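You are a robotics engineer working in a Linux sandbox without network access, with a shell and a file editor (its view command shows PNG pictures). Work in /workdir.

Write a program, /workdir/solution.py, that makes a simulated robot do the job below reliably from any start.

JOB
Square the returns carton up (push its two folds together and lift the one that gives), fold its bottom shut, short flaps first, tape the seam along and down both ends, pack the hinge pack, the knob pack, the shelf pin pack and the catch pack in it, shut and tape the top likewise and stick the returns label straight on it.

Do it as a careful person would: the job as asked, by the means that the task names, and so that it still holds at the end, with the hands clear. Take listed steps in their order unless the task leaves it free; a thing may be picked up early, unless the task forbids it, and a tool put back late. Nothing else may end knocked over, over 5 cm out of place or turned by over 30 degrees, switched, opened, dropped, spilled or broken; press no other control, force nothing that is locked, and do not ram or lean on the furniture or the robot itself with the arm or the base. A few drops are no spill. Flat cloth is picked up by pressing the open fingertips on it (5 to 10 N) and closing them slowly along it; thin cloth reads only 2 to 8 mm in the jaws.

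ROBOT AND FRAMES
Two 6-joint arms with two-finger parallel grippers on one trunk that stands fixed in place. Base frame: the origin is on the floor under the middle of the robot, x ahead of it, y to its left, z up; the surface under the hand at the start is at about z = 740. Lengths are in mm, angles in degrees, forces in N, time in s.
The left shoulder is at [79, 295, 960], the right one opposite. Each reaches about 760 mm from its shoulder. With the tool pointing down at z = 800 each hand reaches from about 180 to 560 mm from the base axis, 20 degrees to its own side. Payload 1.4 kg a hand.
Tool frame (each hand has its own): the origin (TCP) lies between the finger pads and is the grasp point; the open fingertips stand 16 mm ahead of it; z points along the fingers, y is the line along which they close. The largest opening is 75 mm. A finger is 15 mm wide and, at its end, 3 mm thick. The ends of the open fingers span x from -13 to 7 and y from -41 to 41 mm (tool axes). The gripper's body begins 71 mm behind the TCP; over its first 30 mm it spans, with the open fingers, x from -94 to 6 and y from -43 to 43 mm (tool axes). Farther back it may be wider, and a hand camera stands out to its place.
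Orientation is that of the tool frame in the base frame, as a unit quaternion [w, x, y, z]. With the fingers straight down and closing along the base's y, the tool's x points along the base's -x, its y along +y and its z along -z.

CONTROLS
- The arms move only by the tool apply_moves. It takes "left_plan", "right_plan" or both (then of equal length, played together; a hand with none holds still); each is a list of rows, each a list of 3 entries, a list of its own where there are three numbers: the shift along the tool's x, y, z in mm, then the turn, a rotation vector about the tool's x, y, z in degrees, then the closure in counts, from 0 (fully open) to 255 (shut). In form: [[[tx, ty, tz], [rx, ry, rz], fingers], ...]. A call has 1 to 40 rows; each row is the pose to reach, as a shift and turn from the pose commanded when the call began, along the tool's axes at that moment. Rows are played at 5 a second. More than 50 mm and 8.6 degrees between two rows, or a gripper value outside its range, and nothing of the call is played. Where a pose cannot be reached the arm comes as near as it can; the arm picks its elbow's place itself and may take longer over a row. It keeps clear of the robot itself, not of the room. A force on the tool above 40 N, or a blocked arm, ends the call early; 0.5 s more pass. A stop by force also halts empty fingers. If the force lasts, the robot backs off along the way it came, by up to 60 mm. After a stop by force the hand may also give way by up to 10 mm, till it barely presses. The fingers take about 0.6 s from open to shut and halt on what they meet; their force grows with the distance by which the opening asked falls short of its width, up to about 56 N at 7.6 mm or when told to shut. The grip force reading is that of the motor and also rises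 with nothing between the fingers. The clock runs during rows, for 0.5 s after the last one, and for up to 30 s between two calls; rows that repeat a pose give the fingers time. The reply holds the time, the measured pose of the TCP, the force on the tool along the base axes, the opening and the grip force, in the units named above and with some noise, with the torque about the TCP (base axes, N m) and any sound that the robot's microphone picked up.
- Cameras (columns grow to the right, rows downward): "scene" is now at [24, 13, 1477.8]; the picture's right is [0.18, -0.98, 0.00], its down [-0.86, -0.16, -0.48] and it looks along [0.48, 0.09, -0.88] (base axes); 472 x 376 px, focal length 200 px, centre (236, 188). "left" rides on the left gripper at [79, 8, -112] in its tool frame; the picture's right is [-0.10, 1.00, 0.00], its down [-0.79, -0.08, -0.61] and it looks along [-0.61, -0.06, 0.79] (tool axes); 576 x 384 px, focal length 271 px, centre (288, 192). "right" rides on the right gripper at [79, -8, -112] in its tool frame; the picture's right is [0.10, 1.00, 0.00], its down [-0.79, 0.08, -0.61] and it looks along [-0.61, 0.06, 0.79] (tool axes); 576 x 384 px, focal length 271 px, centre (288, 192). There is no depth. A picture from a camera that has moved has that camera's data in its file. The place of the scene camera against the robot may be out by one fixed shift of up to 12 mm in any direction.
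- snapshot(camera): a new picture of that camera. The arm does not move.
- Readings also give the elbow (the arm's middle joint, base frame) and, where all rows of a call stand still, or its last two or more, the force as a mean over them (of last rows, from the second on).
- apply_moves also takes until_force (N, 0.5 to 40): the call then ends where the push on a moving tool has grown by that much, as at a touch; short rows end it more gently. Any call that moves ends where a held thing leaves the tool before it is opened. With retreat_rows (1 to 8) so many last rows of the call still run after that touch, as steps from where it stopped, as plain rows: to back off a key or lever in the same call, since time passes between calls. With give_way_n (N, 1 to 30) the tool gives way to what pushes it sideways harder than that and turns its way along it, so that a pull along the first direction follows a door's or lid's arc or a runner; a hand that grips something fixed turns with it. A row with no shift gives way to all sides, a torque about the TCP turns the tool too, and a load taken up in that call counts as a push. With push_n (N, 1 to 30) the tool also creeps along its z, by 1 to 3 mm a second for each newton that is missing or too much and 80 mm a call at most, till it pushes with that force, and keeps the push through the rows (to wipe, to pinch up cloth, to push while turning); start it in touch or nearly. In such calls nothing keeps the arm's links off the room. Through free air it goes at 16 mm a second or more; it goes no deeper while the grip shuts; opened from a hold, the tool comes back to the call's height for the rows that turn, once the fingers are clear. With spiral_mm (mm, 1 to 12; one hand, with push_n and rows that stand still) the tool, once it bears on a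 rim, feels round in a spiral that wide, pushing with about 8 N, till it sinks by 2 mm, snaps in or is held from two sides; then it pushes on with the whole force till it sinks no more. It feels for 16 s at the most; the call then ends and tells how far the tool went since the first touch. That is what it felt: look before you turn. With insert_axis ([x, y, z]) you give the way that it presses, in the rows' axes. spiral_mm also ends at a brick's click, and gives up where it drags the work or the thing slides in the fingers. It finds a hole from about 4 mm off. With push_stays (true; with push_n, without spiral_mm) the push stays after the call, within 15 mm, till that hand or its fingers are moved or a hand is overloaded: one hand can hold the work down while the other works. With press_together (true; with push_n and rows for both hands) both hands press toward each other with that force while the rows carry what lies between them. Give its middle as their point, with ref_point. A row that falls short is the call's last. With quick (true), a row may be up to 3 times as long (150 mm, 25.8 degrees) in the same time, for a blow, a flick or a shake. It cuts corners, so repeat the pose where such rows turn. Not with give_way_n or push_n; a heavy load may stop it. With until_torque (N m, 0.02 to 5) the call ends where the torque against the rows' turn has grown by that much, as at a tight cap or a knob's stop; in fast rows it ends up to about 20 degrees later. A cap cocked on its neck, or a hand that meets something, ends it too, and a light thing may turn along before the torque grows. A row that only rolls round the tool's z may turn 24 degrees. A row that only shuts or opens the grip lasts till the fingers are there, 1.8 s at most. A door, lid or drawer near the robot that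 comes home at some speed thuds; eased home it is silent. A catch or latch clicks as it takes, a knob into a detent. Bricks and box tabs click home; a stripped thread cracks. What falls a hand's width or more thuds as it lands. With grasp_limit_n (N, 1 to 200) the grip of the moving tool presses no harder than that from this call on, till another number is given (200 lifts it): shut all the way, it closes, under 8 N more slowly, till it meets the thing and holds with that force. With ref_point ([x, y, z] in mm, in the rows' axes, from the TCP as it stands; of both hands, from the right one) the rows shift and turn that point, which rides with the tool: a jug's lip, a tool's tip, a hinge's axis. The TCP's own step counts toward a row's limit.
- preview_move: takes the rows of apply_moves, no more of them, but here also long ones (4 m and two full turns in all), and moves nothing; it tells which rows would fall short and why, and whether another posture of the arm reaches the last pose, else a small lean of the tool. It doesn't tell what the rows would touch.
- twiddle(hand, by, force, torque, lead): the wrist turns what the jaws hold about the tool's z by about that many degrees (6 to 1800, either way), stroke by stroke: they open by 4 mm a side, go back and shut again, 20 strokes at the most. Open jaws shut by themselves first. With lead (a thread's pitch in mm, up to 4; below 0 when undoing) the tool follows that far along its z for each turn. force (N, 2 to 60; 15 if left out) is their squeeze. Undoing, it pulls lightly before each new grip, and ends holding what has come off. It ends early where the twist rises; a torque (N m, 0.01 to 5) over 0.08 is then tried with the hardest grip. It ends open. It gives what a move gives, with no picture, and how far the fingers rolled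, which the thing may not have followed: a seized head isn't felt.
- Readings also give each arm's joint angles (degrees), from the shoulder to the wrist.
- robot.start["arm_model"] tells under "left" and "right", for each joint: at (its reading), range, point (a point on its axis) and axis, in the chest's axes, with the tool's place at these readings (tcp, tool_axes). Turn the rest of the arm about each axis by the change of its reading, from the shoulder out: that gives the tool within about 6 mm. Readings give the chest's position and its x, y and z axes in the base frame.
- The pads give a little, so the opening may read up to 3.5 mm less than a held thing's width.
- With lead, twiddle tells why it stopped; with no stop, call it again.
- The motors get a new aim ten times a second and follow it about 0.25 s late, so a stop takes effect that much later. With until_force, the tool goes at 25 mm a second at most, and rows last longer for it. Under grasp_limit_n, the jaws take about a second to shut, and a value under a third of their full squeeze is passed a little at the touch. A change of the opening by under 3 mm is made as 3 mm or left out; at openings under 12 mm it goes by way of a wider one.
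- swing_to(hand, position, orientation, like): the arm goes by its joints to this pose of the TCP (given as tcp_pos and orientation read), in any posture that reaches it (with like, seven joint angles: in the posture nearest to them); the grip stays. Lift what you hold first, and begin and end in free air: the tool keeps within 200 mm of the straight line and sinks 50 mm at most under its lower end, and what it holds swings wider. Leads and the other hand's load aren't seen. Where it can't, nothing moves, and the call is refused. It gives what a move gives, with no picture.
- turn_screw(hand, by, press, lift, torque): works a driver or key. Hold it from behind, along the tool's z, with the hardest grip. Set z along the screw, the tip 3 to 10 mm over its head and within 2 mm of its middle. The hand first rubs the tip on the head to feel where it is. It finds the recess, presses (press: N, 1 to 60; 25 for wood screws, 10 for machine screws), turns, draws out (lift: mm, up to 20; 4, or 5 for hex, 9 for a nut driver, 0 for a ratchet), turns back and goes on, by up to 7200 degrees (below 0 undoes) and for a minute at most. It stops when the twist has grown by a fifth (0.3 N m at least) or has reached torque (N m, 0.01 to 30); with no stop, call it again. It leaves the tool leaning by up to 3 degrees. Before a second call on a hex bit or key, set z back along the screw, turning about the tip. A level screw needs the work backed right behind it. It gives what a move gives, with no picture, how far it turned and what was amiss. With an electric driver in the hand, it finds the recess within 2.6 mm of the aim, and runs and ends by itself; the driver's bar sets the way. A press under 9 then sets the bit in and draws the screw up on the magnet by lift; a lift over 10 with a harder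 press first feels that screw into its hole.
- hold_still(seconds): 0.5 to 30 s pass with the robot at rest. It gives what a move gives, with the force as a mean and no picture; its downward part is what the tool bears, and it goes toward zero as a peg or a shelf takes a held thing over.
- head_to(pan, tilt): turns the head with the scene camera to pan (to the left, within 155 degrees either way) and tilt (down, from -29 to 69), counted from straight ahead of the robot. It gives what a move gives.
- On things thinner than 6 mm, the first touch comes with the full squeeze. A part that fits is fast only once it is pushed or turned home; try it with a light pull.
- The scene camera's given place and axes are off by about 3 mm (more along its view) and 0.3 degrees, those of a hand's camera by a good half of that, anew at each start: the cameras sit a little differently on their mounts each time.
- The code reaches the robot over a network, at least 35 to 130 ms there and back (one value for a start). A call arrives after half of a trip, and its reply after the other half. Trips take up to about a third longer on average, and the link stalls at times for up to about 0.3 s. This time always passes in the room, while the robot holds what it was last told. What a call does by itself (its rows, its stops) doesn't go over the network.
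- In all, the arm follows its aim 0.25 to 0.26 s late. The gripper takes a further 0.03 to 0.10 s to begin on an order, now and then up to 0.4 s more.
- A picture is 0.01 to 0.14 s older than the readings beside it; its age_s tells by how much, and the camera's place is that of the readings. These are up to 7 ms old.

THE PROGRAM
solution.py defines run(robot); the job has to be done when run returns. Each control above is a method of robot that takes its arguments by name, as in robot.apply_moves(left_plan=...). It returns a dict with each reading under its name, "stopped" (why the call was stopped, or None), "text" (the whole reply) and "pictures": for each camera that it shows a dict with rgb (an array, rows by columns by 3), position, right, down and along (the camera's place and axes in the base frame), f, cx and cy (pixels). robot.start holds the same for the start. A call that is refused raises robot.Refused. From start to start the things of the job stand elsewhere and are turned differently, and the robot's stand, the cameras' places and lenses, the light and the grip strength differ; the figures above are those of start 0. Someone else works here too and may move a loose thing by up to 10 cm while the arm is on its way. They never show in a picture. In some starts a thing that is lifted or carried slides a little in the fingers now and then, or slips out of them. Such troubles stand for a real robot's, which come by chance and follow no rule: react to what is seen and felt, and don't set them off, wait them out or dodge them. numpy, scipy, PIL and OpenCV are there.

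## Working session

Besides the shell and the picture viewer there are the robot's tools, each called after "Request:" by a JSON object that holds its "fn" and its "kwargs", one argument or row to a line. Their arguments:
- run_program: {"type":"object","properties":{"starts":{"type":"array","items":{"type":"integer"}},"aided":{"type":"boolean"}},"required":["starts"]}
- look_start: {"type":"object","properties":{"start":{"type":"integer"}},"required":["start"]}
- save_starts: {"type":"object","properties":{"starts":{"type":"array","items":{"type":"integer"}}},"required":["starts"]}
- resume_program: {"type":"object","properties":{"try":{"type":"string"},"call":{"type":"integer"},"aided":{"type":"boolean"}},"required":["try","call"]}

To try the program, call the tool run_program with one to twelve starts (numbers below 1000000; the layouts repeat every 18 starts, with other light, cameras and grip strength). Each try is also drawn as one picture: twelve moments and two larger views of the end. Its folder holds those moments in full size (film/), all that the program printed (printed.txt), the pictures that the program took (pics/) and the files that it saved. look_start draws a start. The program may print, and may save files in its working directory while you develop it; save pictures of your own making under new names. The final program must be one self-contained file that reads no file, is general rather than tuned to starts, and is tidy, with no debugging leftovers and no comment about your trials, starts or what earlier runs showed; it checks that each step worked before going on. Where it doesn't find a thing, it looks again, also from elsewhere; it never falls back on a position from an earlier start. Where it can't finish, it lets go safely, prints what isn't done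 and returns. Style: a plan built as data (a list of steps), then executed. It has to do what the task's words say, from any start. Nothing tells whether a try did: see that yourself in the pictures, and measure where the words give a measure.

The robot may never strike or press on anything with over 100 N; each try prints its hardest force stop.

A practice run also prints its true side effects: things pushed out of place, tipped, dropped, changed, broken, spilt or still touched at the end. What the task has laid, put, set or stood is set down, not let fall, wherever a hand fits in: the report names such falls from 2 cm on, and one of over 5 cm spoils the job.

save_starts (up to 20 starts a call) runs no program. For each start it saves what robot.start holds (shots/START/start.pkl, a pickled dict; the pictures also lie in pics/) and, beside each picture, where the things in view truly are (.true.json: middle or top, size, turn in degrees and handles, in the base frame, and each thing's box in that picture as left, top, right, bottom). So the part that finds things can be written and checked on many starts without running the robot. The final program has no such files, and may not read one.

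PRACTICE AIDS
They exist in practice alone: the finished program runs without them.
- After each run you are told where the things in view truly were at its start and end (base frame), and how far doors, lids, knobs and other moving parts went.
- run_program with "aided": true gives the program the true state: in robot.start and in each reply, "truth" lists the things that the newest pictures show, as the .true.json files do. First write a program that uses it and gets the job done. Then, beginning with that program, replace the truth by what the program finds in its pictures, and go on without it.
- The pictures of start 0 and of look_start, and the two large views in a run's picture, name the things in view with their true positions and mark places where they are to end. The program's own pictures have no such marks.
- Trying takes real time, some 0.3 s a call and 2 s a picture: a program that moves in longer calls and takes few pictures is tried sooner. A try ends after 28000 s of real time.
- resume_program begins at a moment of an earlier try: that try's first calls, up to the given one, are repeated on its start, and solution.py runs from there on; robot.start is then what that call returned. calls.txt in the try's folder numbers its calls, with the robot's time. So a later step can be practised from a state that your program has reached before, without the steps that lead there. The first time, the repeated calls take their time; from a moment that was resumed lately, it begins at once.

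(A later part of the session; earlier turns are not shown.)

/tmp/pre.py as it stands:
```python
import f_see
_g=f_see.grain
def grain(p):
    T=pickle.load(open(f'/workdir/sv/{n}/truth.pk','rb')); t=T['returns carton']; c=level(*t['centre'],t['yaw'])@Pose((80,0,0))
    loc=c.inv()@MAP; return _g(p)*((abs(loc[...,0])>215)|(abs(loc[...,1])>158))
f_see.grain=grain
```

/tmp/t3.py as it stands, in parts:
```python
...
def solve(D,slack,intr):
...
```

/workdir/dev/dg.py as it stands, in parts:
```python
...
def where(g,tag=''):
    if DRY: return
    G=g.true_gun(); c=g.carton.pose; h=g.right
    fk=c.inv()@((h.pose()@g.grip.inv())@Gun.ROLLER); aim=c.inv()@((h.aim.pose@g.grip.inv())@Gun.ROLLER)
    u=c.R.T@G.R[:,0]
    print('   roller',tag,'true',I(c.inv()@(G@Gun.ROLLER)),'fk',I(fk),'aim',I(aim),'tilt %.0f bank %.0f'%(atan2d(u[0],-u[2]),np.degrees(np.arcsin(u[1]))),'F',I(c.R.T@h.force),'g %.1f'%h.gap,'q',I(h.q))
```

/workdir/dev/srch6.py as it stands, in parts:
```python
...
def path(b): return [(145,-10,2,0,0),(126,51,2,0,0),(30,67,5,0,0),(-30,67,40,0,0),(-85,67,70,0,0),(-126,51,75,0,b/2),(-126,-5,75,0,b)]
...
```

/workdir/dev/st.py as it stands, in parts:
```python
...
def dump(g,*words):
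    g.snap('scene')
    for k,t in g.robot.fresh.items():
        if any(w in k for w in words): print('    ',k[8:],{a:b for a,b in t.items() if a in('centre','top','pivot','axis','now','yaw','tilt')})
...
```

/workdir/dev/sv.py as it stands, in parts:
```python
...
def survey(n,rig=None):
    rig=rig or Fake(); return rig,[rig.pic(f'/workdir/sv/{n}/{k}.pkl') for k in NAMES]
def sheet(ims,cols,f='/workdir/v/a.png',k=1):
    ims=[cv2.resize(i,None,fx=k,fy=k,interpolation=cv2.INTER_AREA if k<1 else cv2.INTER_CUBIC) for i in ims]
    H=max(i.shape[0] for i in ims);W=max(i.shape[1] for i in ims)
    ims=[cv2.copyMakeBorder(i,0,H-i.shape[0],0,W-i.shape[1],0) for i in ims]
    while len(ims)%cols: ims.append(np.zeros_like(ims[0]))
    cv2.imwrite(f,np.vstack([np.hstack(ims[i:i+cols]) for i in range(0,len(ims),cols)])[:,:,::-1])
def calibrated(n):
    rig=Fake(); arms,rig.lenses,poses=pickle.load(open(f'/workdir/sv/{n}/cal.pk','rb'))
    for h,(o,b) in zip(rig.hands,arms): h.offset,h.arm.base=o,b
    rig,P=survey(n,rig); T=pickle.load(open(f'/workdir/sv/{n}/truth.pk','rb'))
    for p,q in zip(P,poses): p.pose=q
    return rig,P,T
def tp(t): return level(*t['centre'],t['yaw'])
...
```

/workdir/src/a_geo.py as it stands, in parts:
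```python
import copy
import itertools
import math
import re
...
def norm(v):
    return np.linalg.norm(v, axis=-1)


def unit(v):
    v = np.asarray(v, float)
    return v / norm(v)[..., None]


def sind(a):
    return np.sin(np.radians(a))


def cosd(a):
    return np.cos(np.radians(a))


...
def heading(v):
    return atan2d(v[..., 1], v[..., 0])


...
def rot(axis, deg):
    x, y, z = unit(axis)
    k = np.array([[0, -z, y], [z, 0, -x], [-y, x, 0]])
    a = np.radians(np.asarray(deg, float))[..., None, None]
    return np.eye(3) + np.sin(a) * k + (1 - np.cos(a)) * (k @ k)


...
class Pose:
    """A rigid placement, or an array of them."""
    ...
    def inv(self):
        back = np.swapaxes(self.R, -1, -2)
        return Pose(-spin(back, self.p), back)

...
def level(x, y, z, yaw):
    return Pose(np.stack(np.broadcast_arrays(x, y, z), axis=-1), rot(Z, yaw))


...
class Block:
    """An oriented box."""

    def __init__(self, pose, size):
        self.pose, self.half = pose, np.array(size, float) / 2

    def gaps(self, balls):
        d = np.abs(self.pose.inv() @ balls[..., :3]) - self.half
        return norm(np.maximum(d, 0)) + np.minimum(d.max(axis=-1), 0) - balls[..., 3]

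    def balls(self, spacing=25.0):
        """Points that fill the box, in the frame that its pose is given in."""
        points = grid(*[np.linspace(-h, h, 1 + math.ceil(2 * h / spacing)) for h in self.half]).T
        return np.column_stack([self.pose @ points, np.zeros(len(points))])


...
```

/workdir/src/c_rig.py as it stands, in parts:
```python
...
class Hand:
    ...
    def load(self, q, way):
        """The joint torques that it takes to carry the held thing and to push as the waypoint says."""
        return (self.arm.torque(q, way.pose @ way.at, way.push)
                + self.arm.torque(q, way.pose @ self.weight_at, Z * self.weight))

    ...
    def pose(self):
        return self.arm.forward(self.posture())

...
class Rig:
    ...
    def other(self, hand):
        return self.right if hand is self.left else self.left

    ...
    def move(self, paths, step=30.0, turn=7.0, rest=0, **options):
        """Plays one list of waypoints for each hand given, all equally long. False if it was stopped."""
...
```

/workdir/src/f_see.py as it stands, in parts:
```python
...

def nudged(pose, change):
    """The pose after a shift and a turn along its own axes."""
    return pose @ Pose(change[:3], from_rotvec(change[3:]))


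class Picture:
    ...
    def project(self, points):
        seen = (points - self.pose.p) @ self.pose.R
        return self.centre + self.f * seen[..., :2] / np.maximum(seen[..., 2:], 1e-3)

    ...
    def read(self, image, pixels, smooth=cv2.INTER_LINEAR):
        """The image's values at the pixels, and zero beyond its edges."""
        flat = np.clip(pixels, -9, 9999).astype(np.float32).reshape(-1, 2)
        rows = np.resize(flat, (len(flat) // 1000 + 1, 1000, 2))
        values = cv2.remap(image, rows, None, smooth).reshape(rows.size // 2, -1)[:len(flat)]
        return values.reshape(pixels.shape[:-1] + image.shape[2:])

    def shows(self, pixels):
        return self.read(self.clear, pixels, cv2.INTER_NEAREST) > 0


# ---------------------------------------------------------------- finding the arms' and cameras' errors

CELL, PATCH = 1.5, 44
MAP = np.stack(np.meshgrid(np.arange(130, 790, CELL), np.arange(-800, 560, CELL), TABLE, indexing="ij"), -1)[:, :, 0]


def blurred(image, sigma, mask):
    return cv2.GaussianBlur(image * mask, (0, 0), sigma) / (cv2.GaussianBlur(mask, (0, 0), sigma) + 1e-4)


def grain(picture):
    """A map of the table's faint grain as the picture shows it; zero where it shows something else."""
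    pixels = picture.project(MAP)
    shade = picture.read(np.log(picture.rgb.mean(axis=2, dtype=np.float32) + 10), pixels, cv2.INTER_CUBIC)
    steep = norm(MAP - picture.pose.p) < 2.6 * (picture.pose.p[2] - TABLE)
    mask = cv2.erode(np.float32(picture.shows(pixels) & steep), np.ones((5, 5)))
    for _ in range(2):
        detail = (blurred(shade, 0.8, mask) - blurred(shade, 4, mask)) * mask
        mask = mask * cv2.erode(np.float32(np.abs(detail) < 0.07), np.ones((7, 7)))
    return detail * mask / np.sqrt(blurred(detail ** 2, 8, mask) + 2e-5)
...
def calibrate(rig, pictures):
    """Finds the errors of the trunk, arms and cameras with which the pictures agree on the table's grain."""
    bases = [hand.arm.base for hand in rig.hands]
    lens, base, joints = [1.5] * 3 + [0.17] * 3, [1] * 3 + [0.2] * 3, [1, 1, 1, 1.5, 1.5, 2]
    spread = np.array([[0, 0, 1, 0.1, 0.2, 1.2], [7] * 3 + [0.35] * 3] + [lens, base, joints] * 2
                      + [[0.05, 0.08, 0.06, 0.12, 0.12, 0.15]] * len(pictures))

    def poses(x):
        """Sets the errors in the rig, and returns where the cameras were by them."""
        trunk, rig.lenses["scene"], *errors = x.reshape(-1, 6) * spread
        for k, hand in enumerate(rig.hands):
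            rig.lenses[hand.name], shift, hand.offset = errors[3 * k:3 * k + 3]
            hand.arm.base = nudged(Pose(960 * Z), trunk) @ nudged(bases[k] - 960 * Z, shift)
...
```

View /workdir/v/a.png

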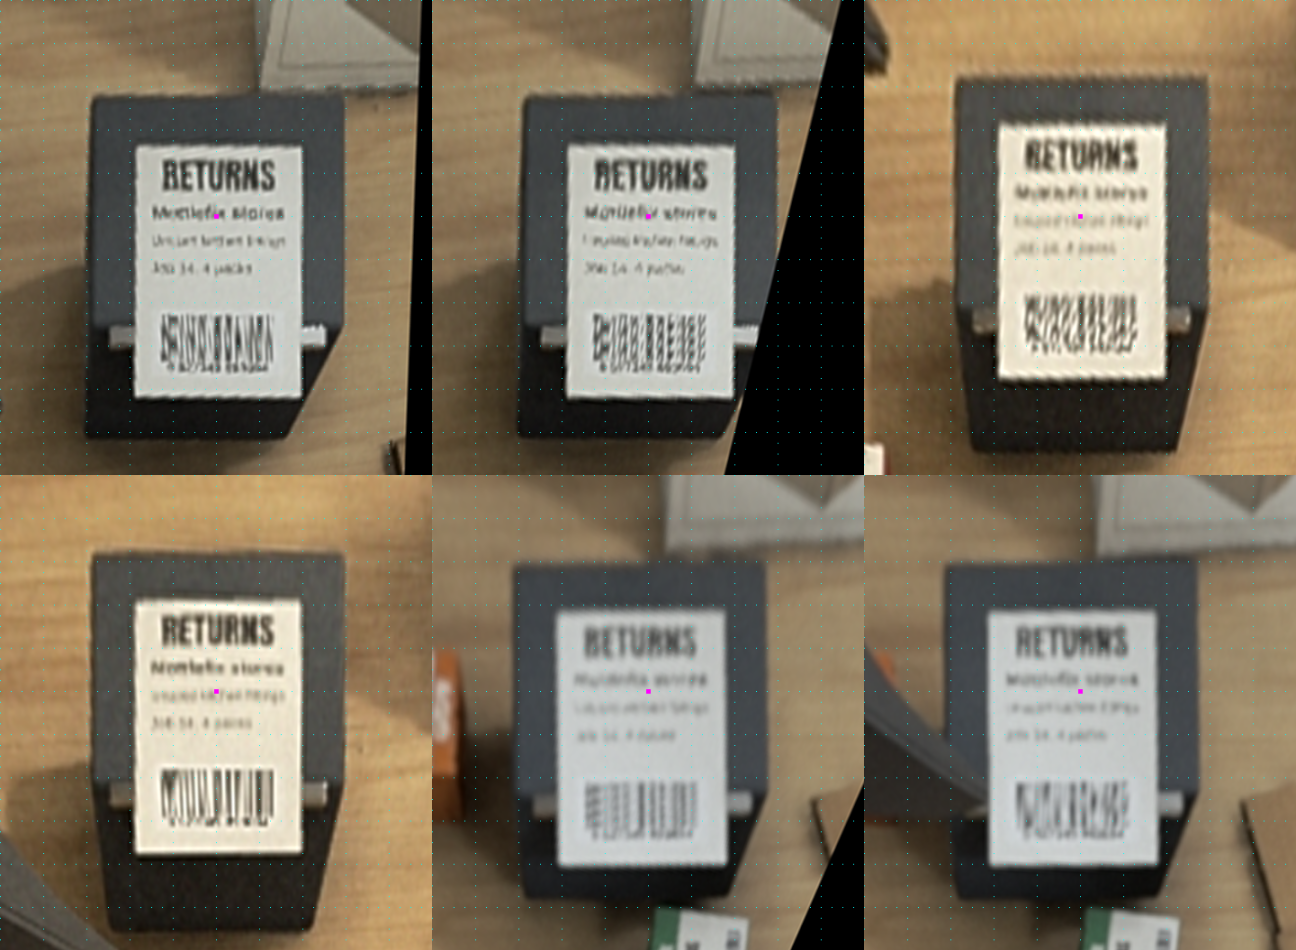

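View /workdir/v/b.png

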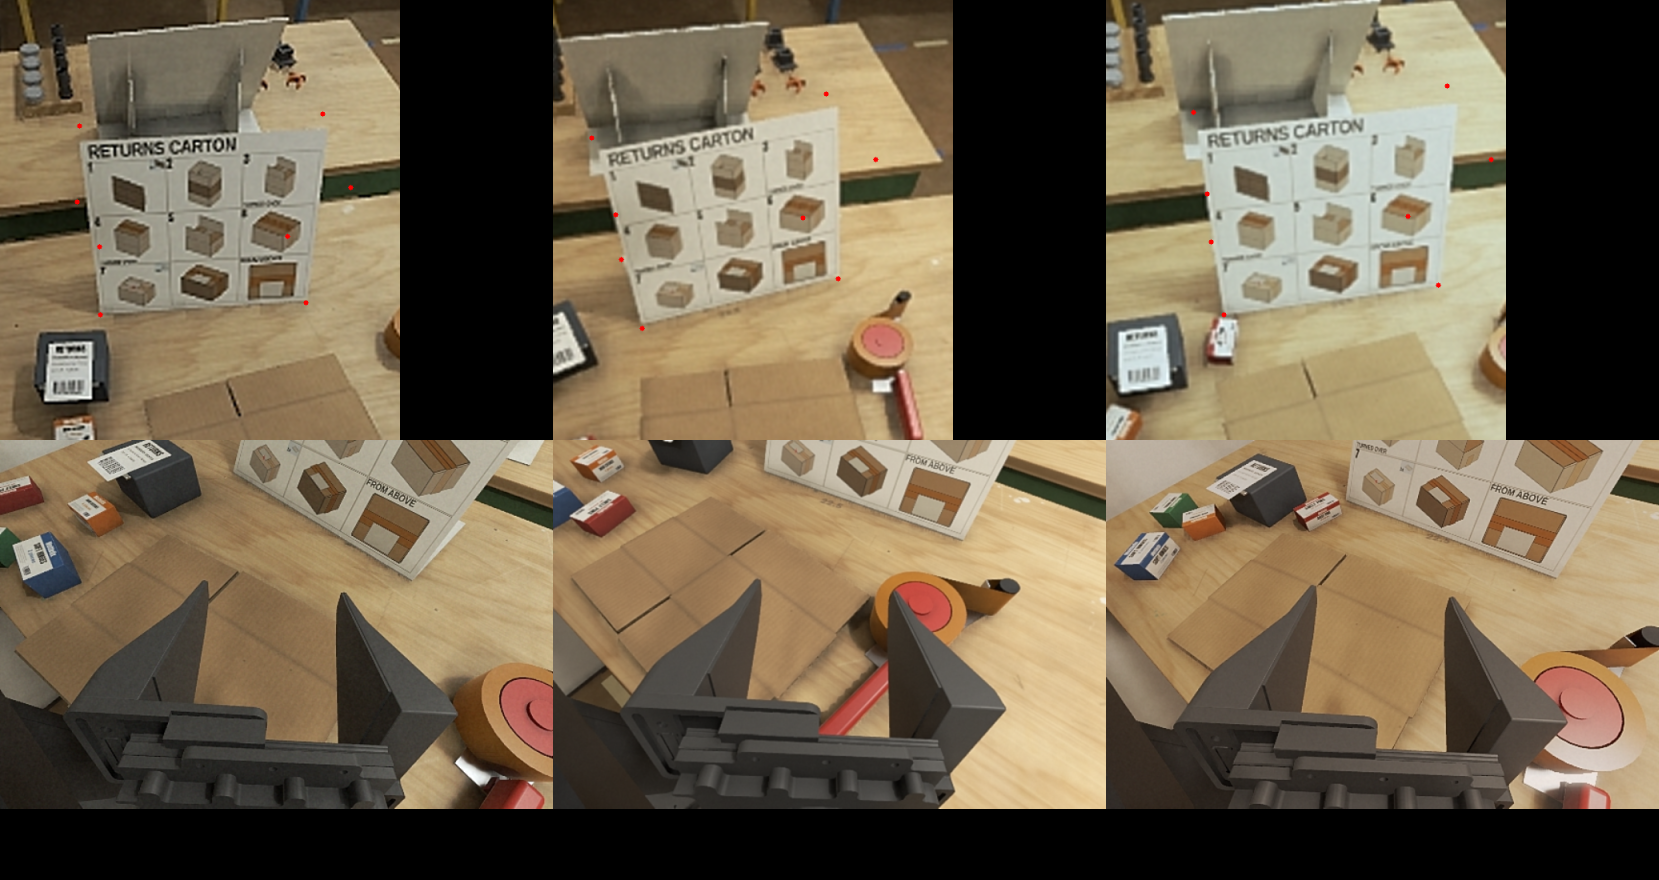

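```bash
cd /workdir; python3 - <<'E'
def rep(a,b):
    global s
    assert a in s,a
    s=s.replace(a,b)
s=open('src/a_geo.py').read()
rep("import copy\nimport itertools","import copy\nimport functools\nimport itertools")
rep('''    """An oriented box."""

    def __init__(self, pose, size):
        self.pose, self.half = pose, np.array(size, float) / 2
''','''    """An oriented box. With more than four sides it looks like the cylinder along z that fits in it."""

    def __init__(self, pose, size, sides=4):
        self.pose, self.half, self.sides = pose, np.array(size, float) / 2, sides
''')
open('src/a_geo.py','w').write(s)
s=open('src/f_see.py').read()
rep('''    def shows(self, pixels):
        return self.read(self.clear, pixels, cv2.INTER_NEAREST) > 0
''','''    def shows(self, pixels):
        return self.read(self.clear, pixels, cv2.INTER_NEAREST) > 0

    @functools.cached_property
    def edges(self):
        """Thin lines along the picture's edges: one image for each direction, one below the other."""
        colours = np.log(np.float32(self.rgb) + 12) @ np.float32([[0.33, 1.2, 0], [0.33, -1.2, 1], [0.33, 0, -1]])
        across, along = np.mgrid[-5:6, -5:6][::-1]
        lines = []
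        for angle in np.arange(DIRECTIONS) * 180 / DIRECTIONS:
            u, v = across * cosd(angle) + along * sind(angle), along * cosd(angle) - across * sind(angle)
            bell = np.exp(-u * u / 1.3 - v * v / 8)
            step = norm(cv2.filter2D(colours, -1, u * bell / (u * u * bell).sum()))
            step = np.sqrt(step / (step + 0.1))
            ridge = np.exp(-u * u / 8 - v * v / 1.3)
            lines.append(np.clip((step - cv2.filter2D(step, -1, ridge / ridge.sum())) * 1800, 0, 255).astype(np.uint8))
        return np.vstack(lines)

    def edge_strength(self, pixels, across, image):
        """How clearly an edge passes through each pixel, square to the direction across."""
        layer = np.round(heading(across) * DIRECTIONS / 180) % DIRECTIONS
        return self.read(image, pixels + layer[..., None] * (0, len(self.rgb))) / 255
''')
rep("def nudged(pose","DIRECTIONS = 12\n\n\ndef nudged(pose")
open('src/f_see.py','w').write(s)
E
cat > src/g_fit.py <<'E'
from f_see import *


# ---------------------------------------------------------------- fitting shapes to pictures

@functools.cache
def prism(half, sides):
    """A block's faces (normals, distances), and points on its edges with the edges' directions and faces."""
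    turns = np.arange(sides) * 360 / sides
    normals = np.vstack([rot(Z, turns) @ X, Z, -Z])
    corners = rot(Z, turns + 180 / sides) @ X / cosd(180 / sides) * half
    up = Z * half[2]
    edges = [(corners[k] - up, corners[k] + up, k, (k + 1) % sides) for k in range(sides)]
    edges += [(corners[k - 1] + end * up, corners[k] + end * up, k, face)
              for k in range(sides) for end, face in ((1, sides), (-1, sides + 1))]
    marks = [(a + (b - a) * (k + 0.5) / count, unit(b - a), faces) for a, b, *faces in edges
             for count in [round(norm(b - a) / 9)] for k in range(count)]
    reach = (np.vstack([corners + up, corners - up]) @ normals.T).max(axis=0)
    return normals, reach, *map(np.array, zip(*marks))


def hidden(points, eye, block):
    """Whether the block lies between the eye and each point."""
    normals, reach = prism(tuple(block.half), block.sides)[:2]
    back = block.pose.inv()
    start, end = normals @ (back @ eye) - reach + 0.4, (back @ points) @ normals.T - reach + 0.4
    cut = start / (start - end + 1e-9)
    return np.where(start > end, cut, 0).max(axis=1) < np.where(start > end, 1, np.minimum(cut, 1)).min(axis=1)


def outline(blocks, picture, screens=()):
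    """Points on the blocks' edges that the picture can show, the edges' directions, and each point's block."""
    found = []
    for k, block in enumerate(blocks):
        normals, reach, points, ways, faces = prism(tuple(block.half), block.sides)
        facing = (normals @ (block.pose.inv() @ picture.pose.p) > reach)[faces]
        sharp = (normals[faces[:, 0]] * normals[faces[:, 1]]).sum(axis=1) < 0.5
        keep = (facing.sum(axis=1) == 1) | facing.all(axis=1) & sharp
        found.append((block.pose @ points[keep], ways[keep] @ block.pose.R.T, np.full(keep.sum(), k)))
    points, ways, owners = map(np.concatenate, zip(*found))
    keep = (points - picture.pose.p) @ picture.pose.R[:, 2] > 30
    for block in [*blocks, *screens]:
        keep[keep] = ~hidden(points[keep], picture.pose.p, block)
    points, ways = points[keep], ways[keep]
    along = picture.project(points + ways) - picture.project(points)
    return points, unit(along[:, ::-1] * (1, -1) + 1e-9), owners[keep]


def search(blocks, pictures, shifts, screens=()):
    """How well the pictures show the blocks' edges after each of the shifts."""
    total, count = np.zeros(len(shifts)), np.full(len(shifts), 1e-9)
    for picture in pictures:
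        points, across, _ = outline(blocks, picture, screens)
        if len(points):
            every = slice(None, None, 1 + len(points) // 300)
            pixels = picture.project(points[every] + shifts[:, None])
            shown = picture.shows(pixels)
            total += (picture.edge_strength(pixels, across[every], picture.wide_edges) * shown).sum(axis=1)
            count += shown.sum(axis=1) + 0.15 * (~shown).sum(axis=1)
    return total / count


def refine(shape, x, spread, pictures, screens=(), widths=(5, 3, 1.5)):
    """Adjusts the numbers x, known to within spread, till the edges of the blocks shape(x) lie on the pictures'.

    Returns them, the share of the edges that is seen where it should be, and how well each number is fixed."""
    guess, spread = np.array(x, float), np.array(spread, float)
    x, offsets = guess, np.linspace(-3, 3, 37)
    for width in widths:
        blocks = shape(x)
        moves = [[b.pose @ a.pose.inv() for a, b in zip(blocks, shape(x + 0.1 * step))] for step in np.eye(len(x))]
        moves = Pose([[move.p for move in row] for row in moves], [[move.R for move in row] for row in moves])
        slopes, strengths, sizes = [np.zeros((0, len(x)))], [np.zeros((0, len(offsets)))], [[]]
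        for picture in pictures:
            points, across, owners = outline(blocks, picture, screens)
            pixels = picture.project(points)
            size = np.hypot(0.6, width * picture.f / norm(points - picture.pose.p))
            line_of_sight = pixels[:, None] + across[:, None] * (size[:, None] * offsets)[..., None]
            shown = picture.shows(line_of_sight[:, 12:25:6]).all(axis=1)
            strength = picture.edge_strength(line_of_sight, across[:, None], picture.edges) * picture.shows(line_of_sight)
            slope = ((picture.project(moves[:, owners] @ points) - pixels) * across).sum(axis=-1).T / 0.1
            slopes.append((slope / size[:, None])[shown])
            strengths.append((strength ** 2 * size[:, None])[shown])
        slopes, strengths = np.vstack(slopes), np.vstack(strengths)
        change = np.zeros(len(x))
        for _ in range(12):
            votes = strengths * np.exp(-0.5 * (offsets - (slopes @ change)[:, None]) ** 2)
            votes /= votes.sum(axis=1, keepdims=True) + 1
            firmness = 0.3 * slopes.T * votes.sum(axis=1) @ slopes + np.diag(spread ** -2.0)
            change = np.linalg.solve(firmness, 0.3 * slopes.T @ votes @ offsets + (guess - x) / spread ** 2)
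        x = x + change
    return x, votes.sum() / (len(votes) + 5), np.sqrt(np.diag(np.linalg.inv(firmness)))
E
python3 - <<'E'
s=open('/workdir/src/f_see.py').read()
s=s.replace('''    def edge_strength(self''','''    @functools.cached_property
    def wide_edges(self):
        return cv2.GaussianBlur(cv2.dilate(self.edges, np.ones((3, 3))), (0, 0), 1.5) if self.hand else self.edges

    def edge_strength(self''')
s=s.replace('''        flat = np.clip(pixels, -9, 9999).astype(np.float32).reshape(-1, 2)
        rows = np.resize(flat, (len(flat) // 1000 + 1, 1000, 2))
''','''        flat = np.clip(pixels, -9, 9999).astype(np.float32).reshape(-1, 2)
        rows = np.resize(flat, (len(flat) // 1000 + 1, 1000, 2))
''')
open('/workdir/src/f_see.py','w').write(s)
E
cat >> dev/sv.py <<'E'
def draw(p,blocks,k=3,screens=(),crop=25,im=None,col=(0,255,255)):
    im=cv2.resize(p.rgb,None,fx=k,fy=k,interpolation=cv2.INTER_CUBIC); px=p.project(outline(blocks,p,screens)[0]); px=px[p.shows(px)]
    for c in px: cv2.circle(im,tuple(int((v+.5)*k*16-8) for v in c),14,col,-1,cv2.LINE_AA,4)
    if crop and len(px): a=np.maximum(px.min(0)-crop,0).astype(int)*k; b=(px.max(0)+crop).astype(int)*k; im=im[a[1]:b[1],a[0]:b[0]]
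    return im
E
cat > /tmp/t.py <<'E'
import sys; sys.path.insert(0,'/workdir/dev')
from sv import *
rig,P,T=calibrated(0)
t=time.time(); e=[P[k].edges for k in(14,2,8)]; print(time.time()-t)
sheet([np.dstack([x.reshape(12,-1,x.shape[1]).max(0)]*3) for x in e],3)
for n in range(18):
    rig,P,T=calibrated(n); out=[]; t=time.time(); E=[];W=[]
    for name,tt in T.items():
        if name.endswith('pack'):
            z=tt['centre'][2]; x,s,sd=refine(lambda x:[Block(level(x[0],x[1],z,x[2]),tt['size'])],[*tt['centre'][:2],tt['yaw']],[15,15,10],P,widths=(6,4,2,1.5))
            out.append(f"{x-[*tt['centre'][:2],tt['yaw']]} {s:.2f}")
    print(n,*out,'%.1f'%(time.time()-t),flush=True)
E
python3 /tmp/t.py
```

```text
0.4738757610321045
0 [ 3.79  4.82 -0.47] 0.82 [ 4.42  3.91 -0.4 ] 0.84 [3.02 3.89 0.49] 0.84 [3.92 5.07 0.71] 0.67 3.5
1 [ 3.85  3.07 -0.07] 0.76 [ 3.49  2.18 -0.28] 0.85 [3.88 3.02 0.1 ] 0.82 [3.63 2.77 0.28] 0.86 3.2
2 [-7.69  3.15  0.35] 0.86 [-7.94  3.74 -0.44] 0.85 [-6.97  3.81 -0.17] 0.85 [-8.16  2.85  0.06] 0.83 3.3
3 [ 0.06 -0.93  0.14] 0.84 [ 0.72 -0.25 -0.29] 0.83 [-0.13 -1.77 -0.62] 0.85 [ 1.99 -0.02 -0.42] 0.85 3.4
4 [-8.56 -3.29 -0.23] 0.87 [-7.16 -3.18  0.13] 0.84 [-7.96 -2.19 -0.43] 0.84 [-7.03 -3.89 -1.16] 0.82 3.3
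5 [ 8.32 -1.1  -0.43] 0.87 [ 8.89 -0.94  0.65] 0.84 [ 8.7  -1.6   0.03] 0.83 [ 8.81 -1.26 -0.04] 0.87 3.5
6 [-8.38  1.19 -0.27] 0.87 [-8.51  1.81 -0.25] 0.86 [-7.41  0.77 -0.17] 0.86 [-7.66  1.33 -0.47] 0.85 2.9
7 [ 0.04  2.68 -0.12] 0.85 [ 0.29  1.97 -0.31] 0.84 [-0.09  1.84  0.4 ] 0.84 [ 0.55  2.33 -0.31] 0.87 3.3
8 [-5.79 -1.82  0.41] 0.83 [-6.43 -0.94 -0.37] 0.82 [-5.75 -1.72  0.43] 0.81 [-5.7  -1.79 -1.27] 0.82 3.2
9 [-0.89  0.84 -0.32] 0.86 [-0.3  -0.4  -1.12] 0.85 [-2.68 -0.19 -0.55] 0.83 [-0.97 -0.13  0.13] 0.86 3.1
10 [11.12  1.89 -0.14] 0.80 [11.01  1.16 -0.97] 0.66 [11.76  1.53 -0.44] 0.84 [11.4   1.61  0.38] 0.83 3.1
11 [ 4.51 -1.53  0.07] 0.85 [ 5.67 -0.86 -0.51] 0.77 [ 4.64 -1.74 -0.67] 0.87 [ 5.68 -0.04 -0.09] 0.85 3.4
12 [-6.81 -2.88  0.01] 0.79 [-6.7  -3.18 -0.28] 0.83 [-6.99 -3.59 -0.35] 0.85 [-6.51 -3.01 -0.7 ] 0.82 3.4
13 [ 6.78 -1.56 -0.69] 0.84 [ 7.49 -1.8  -0.45] 0.81 [ 6.56 -1.84  0.03] 0.84 [ 7.69 -1.46 -0.35] 0.80 2.8
14 [-11.76  -1.29  -0.5 ] 0.85 [-12.28  -1.91   0.26] 0.83 [-11.67  -1.85  -0.15] 0.81 [-12.59  -1.62  -0.76] 0.83 3.0
15 [-4.13 -3.42 -0.49] 0.85 [-5.44 -4.19 -0.02] 0.87 [-4.31 -5.   -0.72] 0.82 [-4.73 -4.39  0.67] 0.85 3.2
16 [ 0.67 -2.09 -0.17] 0.84 [-0.59 -2.05  0.11] 0.82 [-0.18 -1.07 -0.53] 0.84 [ 0.39 -2.13 -0.69] 0.81 3.0
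17 [ 2.99 -0.51 -0.62] 0.87 [ 4.11  0.25 -0.01] 0.84 [ 2.67 -0.93 -0.4 ] 0.87 [ 3.94 -2.19  0.11] 0.71 3.2
```

View /workdir/v/a.png

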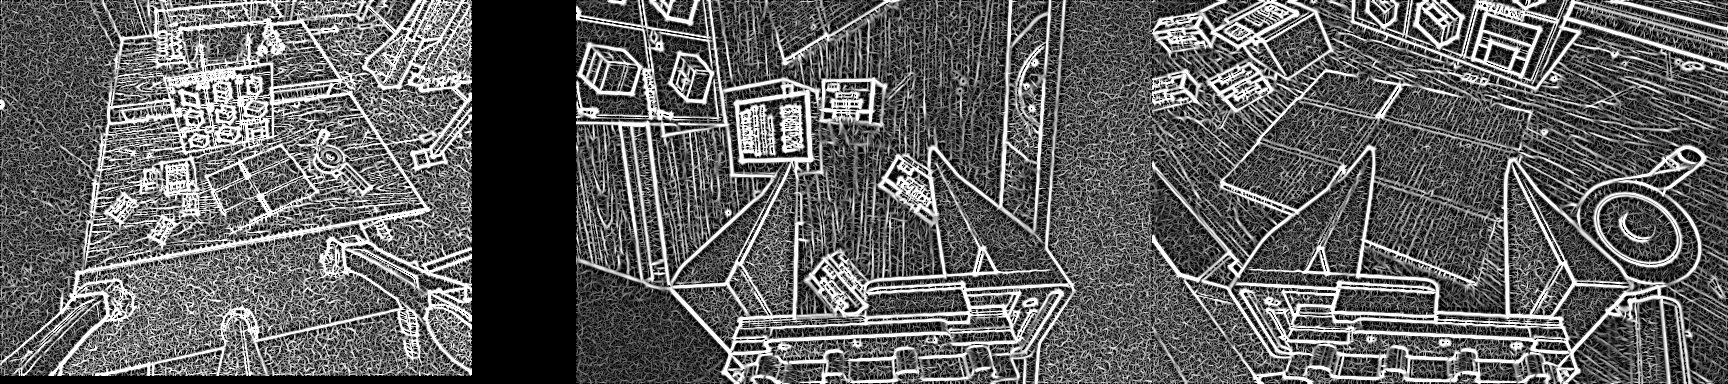

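```bash
cd /workdir; python3 - <<'E'
def rep(a,b):
    global s
    assert a in s,a
    s=s.replace(a,b)
s=open('src/f_see.py').read()
rep("[1] * 3 + [0.2] * 3, [1, 1, 1, 1.5, 1.5, 2]","[7, 3, 1.2] + [0.2] * 3, [1, 1, 1, 1.5, 1.5, 2]")
rep("[[0, 0, 1, 0.1, 0.2, 1.2],","[[0, 0, 1, 0.1, 0.2, 0],")
open('src/f_see.py','w').write(s)
E
cat > dev/calall.py <<'E'
import sys; sys.path.insert(0,'/workdir/dev')
from sv import *
exec(open("/tmp/pre.py").read())
for n in map(int,sys.argv[1:]):
    rig,P=survey(n); t=time.time(); x,r,pairs=calibrate(rig,P)
    pickle.dump(([(h.offset,h.arm.base) for h in rig.hands],rig.lenses,[p.pose for p in P]),open(f'/workdir/sv/{n}/cal.pk','wb'))
    T=pickle.load(open(f'/workdir/sv/{n}/truth.pk','rb')); E=[]
    for name,tt in T.items():
        if name.endswith('pack'):
            z=tt['centre'][2]; y,s,sd=refine(lambda x:[Block(level(x[0],x[1],x[3],x[2]),tt['size'])],[*tt['centre'][:2],tt['yaw'],z],[15,15,10,3],P,widths=(6,4,2,1.5)); E.append(y-[*tt['centre'][:2],tt['yaw'],z])
    print(n,'slack %.2f'%x[8:-1].std(),'res %.2f'%np.median(r),'max',abs(x[1:8]).max(1).round(1),'bases',(x[3,:3]*(7,3,1.2)).round(1),(x[6,:3]*(7,3,1.2)).round(1),'gauge',np.mean(E,0).round(1),flush=True)
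    pickle.dump(np.mean(E,0),open(f'/workdir/sv/{n}/gauge.pk','wb'))
E
export OMP_NUM_THREADS=1; python3 dev/calall.py 0 1 2 3 4 5 6 7 8 > /tmp/o1 & python3 dev/calall.py 9 10 11 12 13 14 15 16 17 >/tmp/o2; wait; cat /tmp/o1 /tmp/o2
```

```text
0 slack 0.38 res 0.58 max [1.3 0.7 1.2 1.4 1.1 0.8 1. ] bases [-6.9 -3.  -0.1] [-3.2  2.  -0.1] gauge [-1.8  2.5 -0.   0.3]
1 slack 0.44 res 0.58 max [0.7 1.3 0.7 1.2 1.  0.7 1.4] bases [-5.1  0.3 -0.3] [ 0.   0.7 -0.1] gauge [ 1.4  2.4 -0.   0. ]
2 slack 0.33 res 0.53 max [1.2 1.1 1.2 1.  1.  0.5 1.3] bases [ 1.1  0.7 -0.6] [ 3.3  0.8 -0.5] gauge [-5.4  3.7 -0.1 -0.1]
3 slack 0.38 res 0.56 max [0.8 0.9 1.2 1.3 1.  0.4 1.1] bases [-3.2  0.  -0.3] [-0.1  1.1 -0.2] gauge [-1.  -0.4 -0.3 -0.3]
4 slack 0.42 res 0.55 max [0.9 0.8 0.9 1.7 1.  0.6 1.5] bases [ 5.1 -2.6 -0.9] [-4.   1.8 -0.1] gauge [-7.8 -2.8 -0.4  0. ]
5 slack 0.39 res 0.47 max [0.6 1.5 0.7 1.9 1.2 0.8 1.4] bases [-5.  -1.9 -0. ] [ 0.3  2.5 -0.4] gauge [ 6.2 -1.8  0.  -0. ]
6 slack 0.65 res 0.53 max [1.2 0.5 0.5 1.  2.6 1.2 2.5] bases [ 0.8 -0.8 -0.6] [ 0.9  2.2 -1.2] gauge [-7.2  0.2 -0.5  0.1]
7 slack 0.37 res 0.64 max [1.  1.1 0.8 1.2 3.7 0.8 1.5] bases [-4.8  1.   0.1] [ 5.6  0.3 -0.7] gauge [ 1.   1.2 -0.2  0. ]
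8 slack 0.34 res 0.62 max [1.2 1.9 1.2 1.6 0.5 1.3 1.6] bases [ 6.6 -1.  -0.6] [-4.2  2.5 -0.4] gauge [-4.9 -0.7 -0.2  0.1]
9 slack 0.40 res 0.48 max [1.1 1.9 0.9 1.3 0.9 0.8 0.9] bases [-6.2 -0.4  0.3] [ 3.  -0.9 -0.9] gauge [-2.9 -1.  -0.4 -0. ]
10 slack 0.54 res 0.54 max [0.5 1.2 0.7 2.9 1.5 0.8 1.5] bases [-4.4  2.2  0.4] [ 3.7 -2.4 -0.3] gauge [11.4  1.2 -0.3 -0.1]
11 slack 0.61 res 0.50 max [0.9 1.4 1.5 1.2 1.4 1.7 2.3] bases [10.4 -0.5 -0.2] [-12.2   1.7   0.5] gauge [ 3.9  2.1 -0.2 -0. ]
12 slack 0.35 res 0.55 max [0.7 0.9 1.3 1.9 1.1 0.7 0.4] bases [ 8.8  0.8 -0.7] [-5.  -1.4 -0.1] gauge [-4.8 -1.8 -0.3  0.4]
13 slack 0.45 res 0.58 max [0.7 0.6 2.  2.  0.4 0.8 1.2] bases [-5.3  0.9 -0.2] [ 5.4 -1.8 -0.3] gauge [ 6.9 -2.4 -0.3  0.1]
14 slack 0.54 res 0.54 max [1.4 0.7 0.6 1.7 0.8 0.8 1.5] bases [ 4.2  1.9 -0. ] [ 3.5 -1.9 -0.5] gauge [-7.8 -1.1 -0.3 -0.3]
15 slack 0.43 res 0.60 max [1.1 0.6 2.2 3.  2.5 2.7 2. ] bases [15.4 -0.3 -1.5] [-18.9   1.2   1.1] gauge [-6.6  0.4  0.  -0.1]
16 slack 0.38 res 0.60 max [0.9 1.3 0.4 1.1 1.  0.6 1.4] bases [-2.7 -0.3 -0.5] [-2.3 -0.2 -0.1] gauge [-2.2 -2.5 -0.4 -0.1]
17 slack 0.39 res 0.66 max [1.3 0.8 0.7 2.3 1.1 1.5 2. ] bases [-4.7 -2.1  0.3] [10.5  2.  -0.3] gauge [ 6.  -2.6 -0.1 -0.2]
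```

```bash
cd /workdir; sed -i 's/\[7, 3, 1.2\] + \[0.2\] \* 3/[4, 2, 1] + [0.2] * 3/; s/\[\[0, 0, 1, 0.1, 0.2, 0\],/[[0, 0, 1, 0.1, 0.2, 0.8],/' src/f_see.py
cat >> dev/sv.py <<'E'
def gauged(n):
    rig,P,T=calibrated(n); g=pickle.load(open(f'/workdir/sv/{n}/gauge.pk','rb'))
    return rig,P,T,lambda t:(level(380+g[0],220+g[1],0,g[2])@Pose((-380,-220,0)))@tp(t)
def sharp(blocks,P):
    s=c=0
    for p in P:
        pts,ac,_=outline(blocks,p); px=p.project(pts); sh=p.shows(px); s+=(p.edge_strength(px,ac,p.edges)*sh).sum(); c+=sh.sum()
    return s/max(c,1)
def tune(make,v,sets,steps=(2,1,.5),pose_spread=(5,5,2)):
    v=np.array(v,float)
    for st in steps:
        poses=[]
        for P,G in sets:
            x,s,_=refine(lambda x:make(v,G@level(x[0],x[1],0,x[2])),[0,0,0],pose_spread,P); poses.append(G@level(x[0],x[1],0,x[2])); print(x.round(1),round(s,2),end=' ')
        f=lambda v:np.mean([sharp(make(v,G),P) for (P,_),G in zip(sets,poses)])
        for k in range(len(v)):
            c=[v+np.eye(len(v))[k]*st*d for d in(-2,-1,0,1,2)]; v=c[int(np.argmax([f(w) for w in c]))]
        print('\n',v,f(v),flush=True)
    return v
E
cat > /tmp/t.py <<'E'
import sys; sys.path.insert(0,'/workdir/dev')
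from sv import *
S=[gauged(n) for n in (5,11,9,13)]
def B(G,c,s,sides=4): return Block(G@Pose(c),s,sides)
if sys.argv[1]=='g':
  def gun(v,G): return [B(G,((v[0]+v[1])/2,v[2],v[3]),(v[1]-v[0],v[4],v[5])),B(G,(v[6],v[7],(v[8]+v[9])/2),(v[10],v[10],v[9]-v[8]),24),B(G,(v[6],v[7],v[11]),(v[12],v[12],1),24),B(G,(v[13],v[14],v[15]/2-12),(v[16],v[16],v[15]+24),8)]
  v=tune(gun,[-154,-34,-18.5,0,22,34,36,9,-24,25,107,26,75,141,-50.5,27,24],[(P[7:14]+P[3:7],g(T['red tape gun'])) for _,P,T,g in S],(1,1,.5))
  sheet([draw(p,gun(v,S[k][3](S[k][2]['red tape gun'])),2) for k in(0,1) for p in [S[k][1][i] for i in(9,10,14)]],3)
else:
  def fe(v,G): return [B(G,(0,(v[0]+v[1])/2,v[2]/2-18.5),(v[3],v[1]-v[0],v[2]+37)),B(G,(0,v[4],v[5]),(v[6],v[7],.4))]
  tune(fe,[-52,58,37,120,-26,38.2,76,114],[(P[:3]+P[7:9]+P[12:13],g(T['label feeder'])) for _,P,T,g in S],(1,.5))
  def le(v,G): return [Block(G@Pose((0,v[0],v[1]),rot(X,-v[2])),(v[3],3,v[4]))]
  tune(le,[-26,0,28,420,300],[(P,g(T['carton leaflet'])) for _,P,T,g in S],(3,2,1),(3,3,1))
  for n in range(0,18,2):
    _,P,T,g=gauged(n); p=P[14]; im=p.read(p.rgb,p.project(np.stack(np.mgrid[1100:100:-4,700:-1100:-4,740:741],-1)[:,:,0].astype(float))); S.append(im)
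  sheet(S[4:],3,'v/b.png')
E
export OMP_NUM_THREADS=1; python3 /tmp/t.py g > /tmp/o1 & python3 /tmp/t.py f >/tmp/o2; wait; cat /tmp/o1 /tmp/o2
```

```text
[-1.   2.3 -0.3] 0.79 [ 1.3  1.1 -0.1] 0.79 [1.6 2.3 0.1] 0.81 [ 0.7  3.3 -0.4] 0.79 
 [-152.   -36.   -17.5   -1.    21.    34.    36.     9.   -22.    25.   107.    26.    73.   141.   -50.5   27.    23. ] 0.6914374677160707
[-1.4  1.9  0.2] 0.8 [0.8 0.6 0.4] 0.8 [1.4 2.4 0.3] 0.82 [0.3 2.6 0.2] 0.8 
 [-151.   -38.   -16.5   -1.    21.    34.    36.     9.   -22.    25.   107.    26.    72.   141.   -50.5   27.    24. ] 0.7000221886253093
[-1.6  1.6  0.6] 0.8 [0.7 0.3 0.8] 0.8 [1.4 2.2 0.4] 0.83 [0.3 2.4 0.5] 0.8 
 [-150.5  -38.5  -16.    -1.5   21.    35.    36.5    9.   -22.5   25.   107.    25.5   71.   140.5  -51.    27.    24. ] 0.7106621724875016
[0.  0.8 0. ] 0.85 [-0.6  1.4 -0.3] 0.85 [-0.3  1.   0. ] 0.86 [-0.8  1.2  0.3] 0.83 
 [-50.   56.   36.  119.  -27.   38.2  77.  115. ] 0.8447174578480068
[ 0.1  1.4 -0.1] 0.88 [-0.6  1.5 -0.1] 0.87 [-0.3  1.  -0. ] 0.88 [-0.8  1.5  0.5] 0.85 
 [-50.   57.   36.  118.5 -27.   38.2  77.  116. ] 0.8538396641140259Traceback (most recent call last):
  File "/tmp/t.py", line 13, in <module>
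    tune(le,[-26,0,28,420,300],[(P,g(T['carton leaflet'])) for _,P,T,g in S],(3,2,1),(3,3,1))
                                     ~^^^^^^^^^^^^^^^^^^
KeyError: 'carton leaflet'
```

View /workdir/v/a.png

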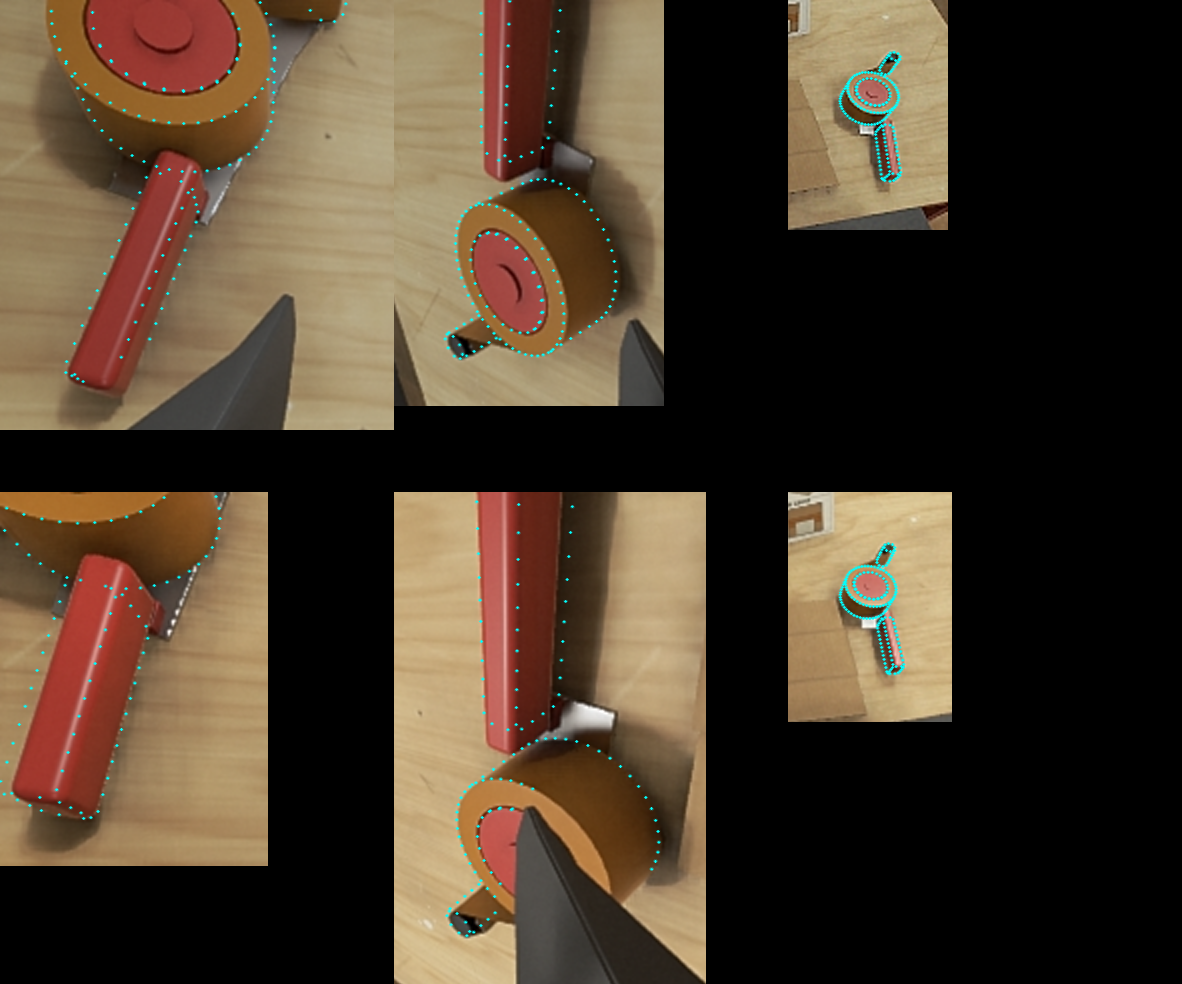

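```bash
cd /workdir; sed -i "s/for n in (5,11,9,13)/for n in (16,11,9,0)/; /tune(fe/d" /tmp/t.py; python3 /tmp/t.py f
```

```text
[-2.5  7.3  1. ] 0.83 [-0.7  6.1 -0.2] 0.85 [-1.5  4.8  0.4] 0.84 [-0.5  5.7 -0.3] 0.84 
 [-26.   0.  28. 420. 300.] 0.7807210250216322
[-2.5  7.3  1. ] 0.83 [-0.7  6.1 -0.2] 0.85 [-1.5  4.8  0.4] 0.84 [-0.5  5.7 -0.3] 0.84 
 [-26.   2.  30. 420. 300.] 0.8907105602221009
[-2.5  7.5  0.8] 0.85 [-0.8  6.4 -0.4] 0.87 [-1.6  5.1  0.1] 0.86 [-0.8  5.7 -0.2] 0.85 
 [-26.   2.  30. 420. 300.] 0.9045818705223725
```

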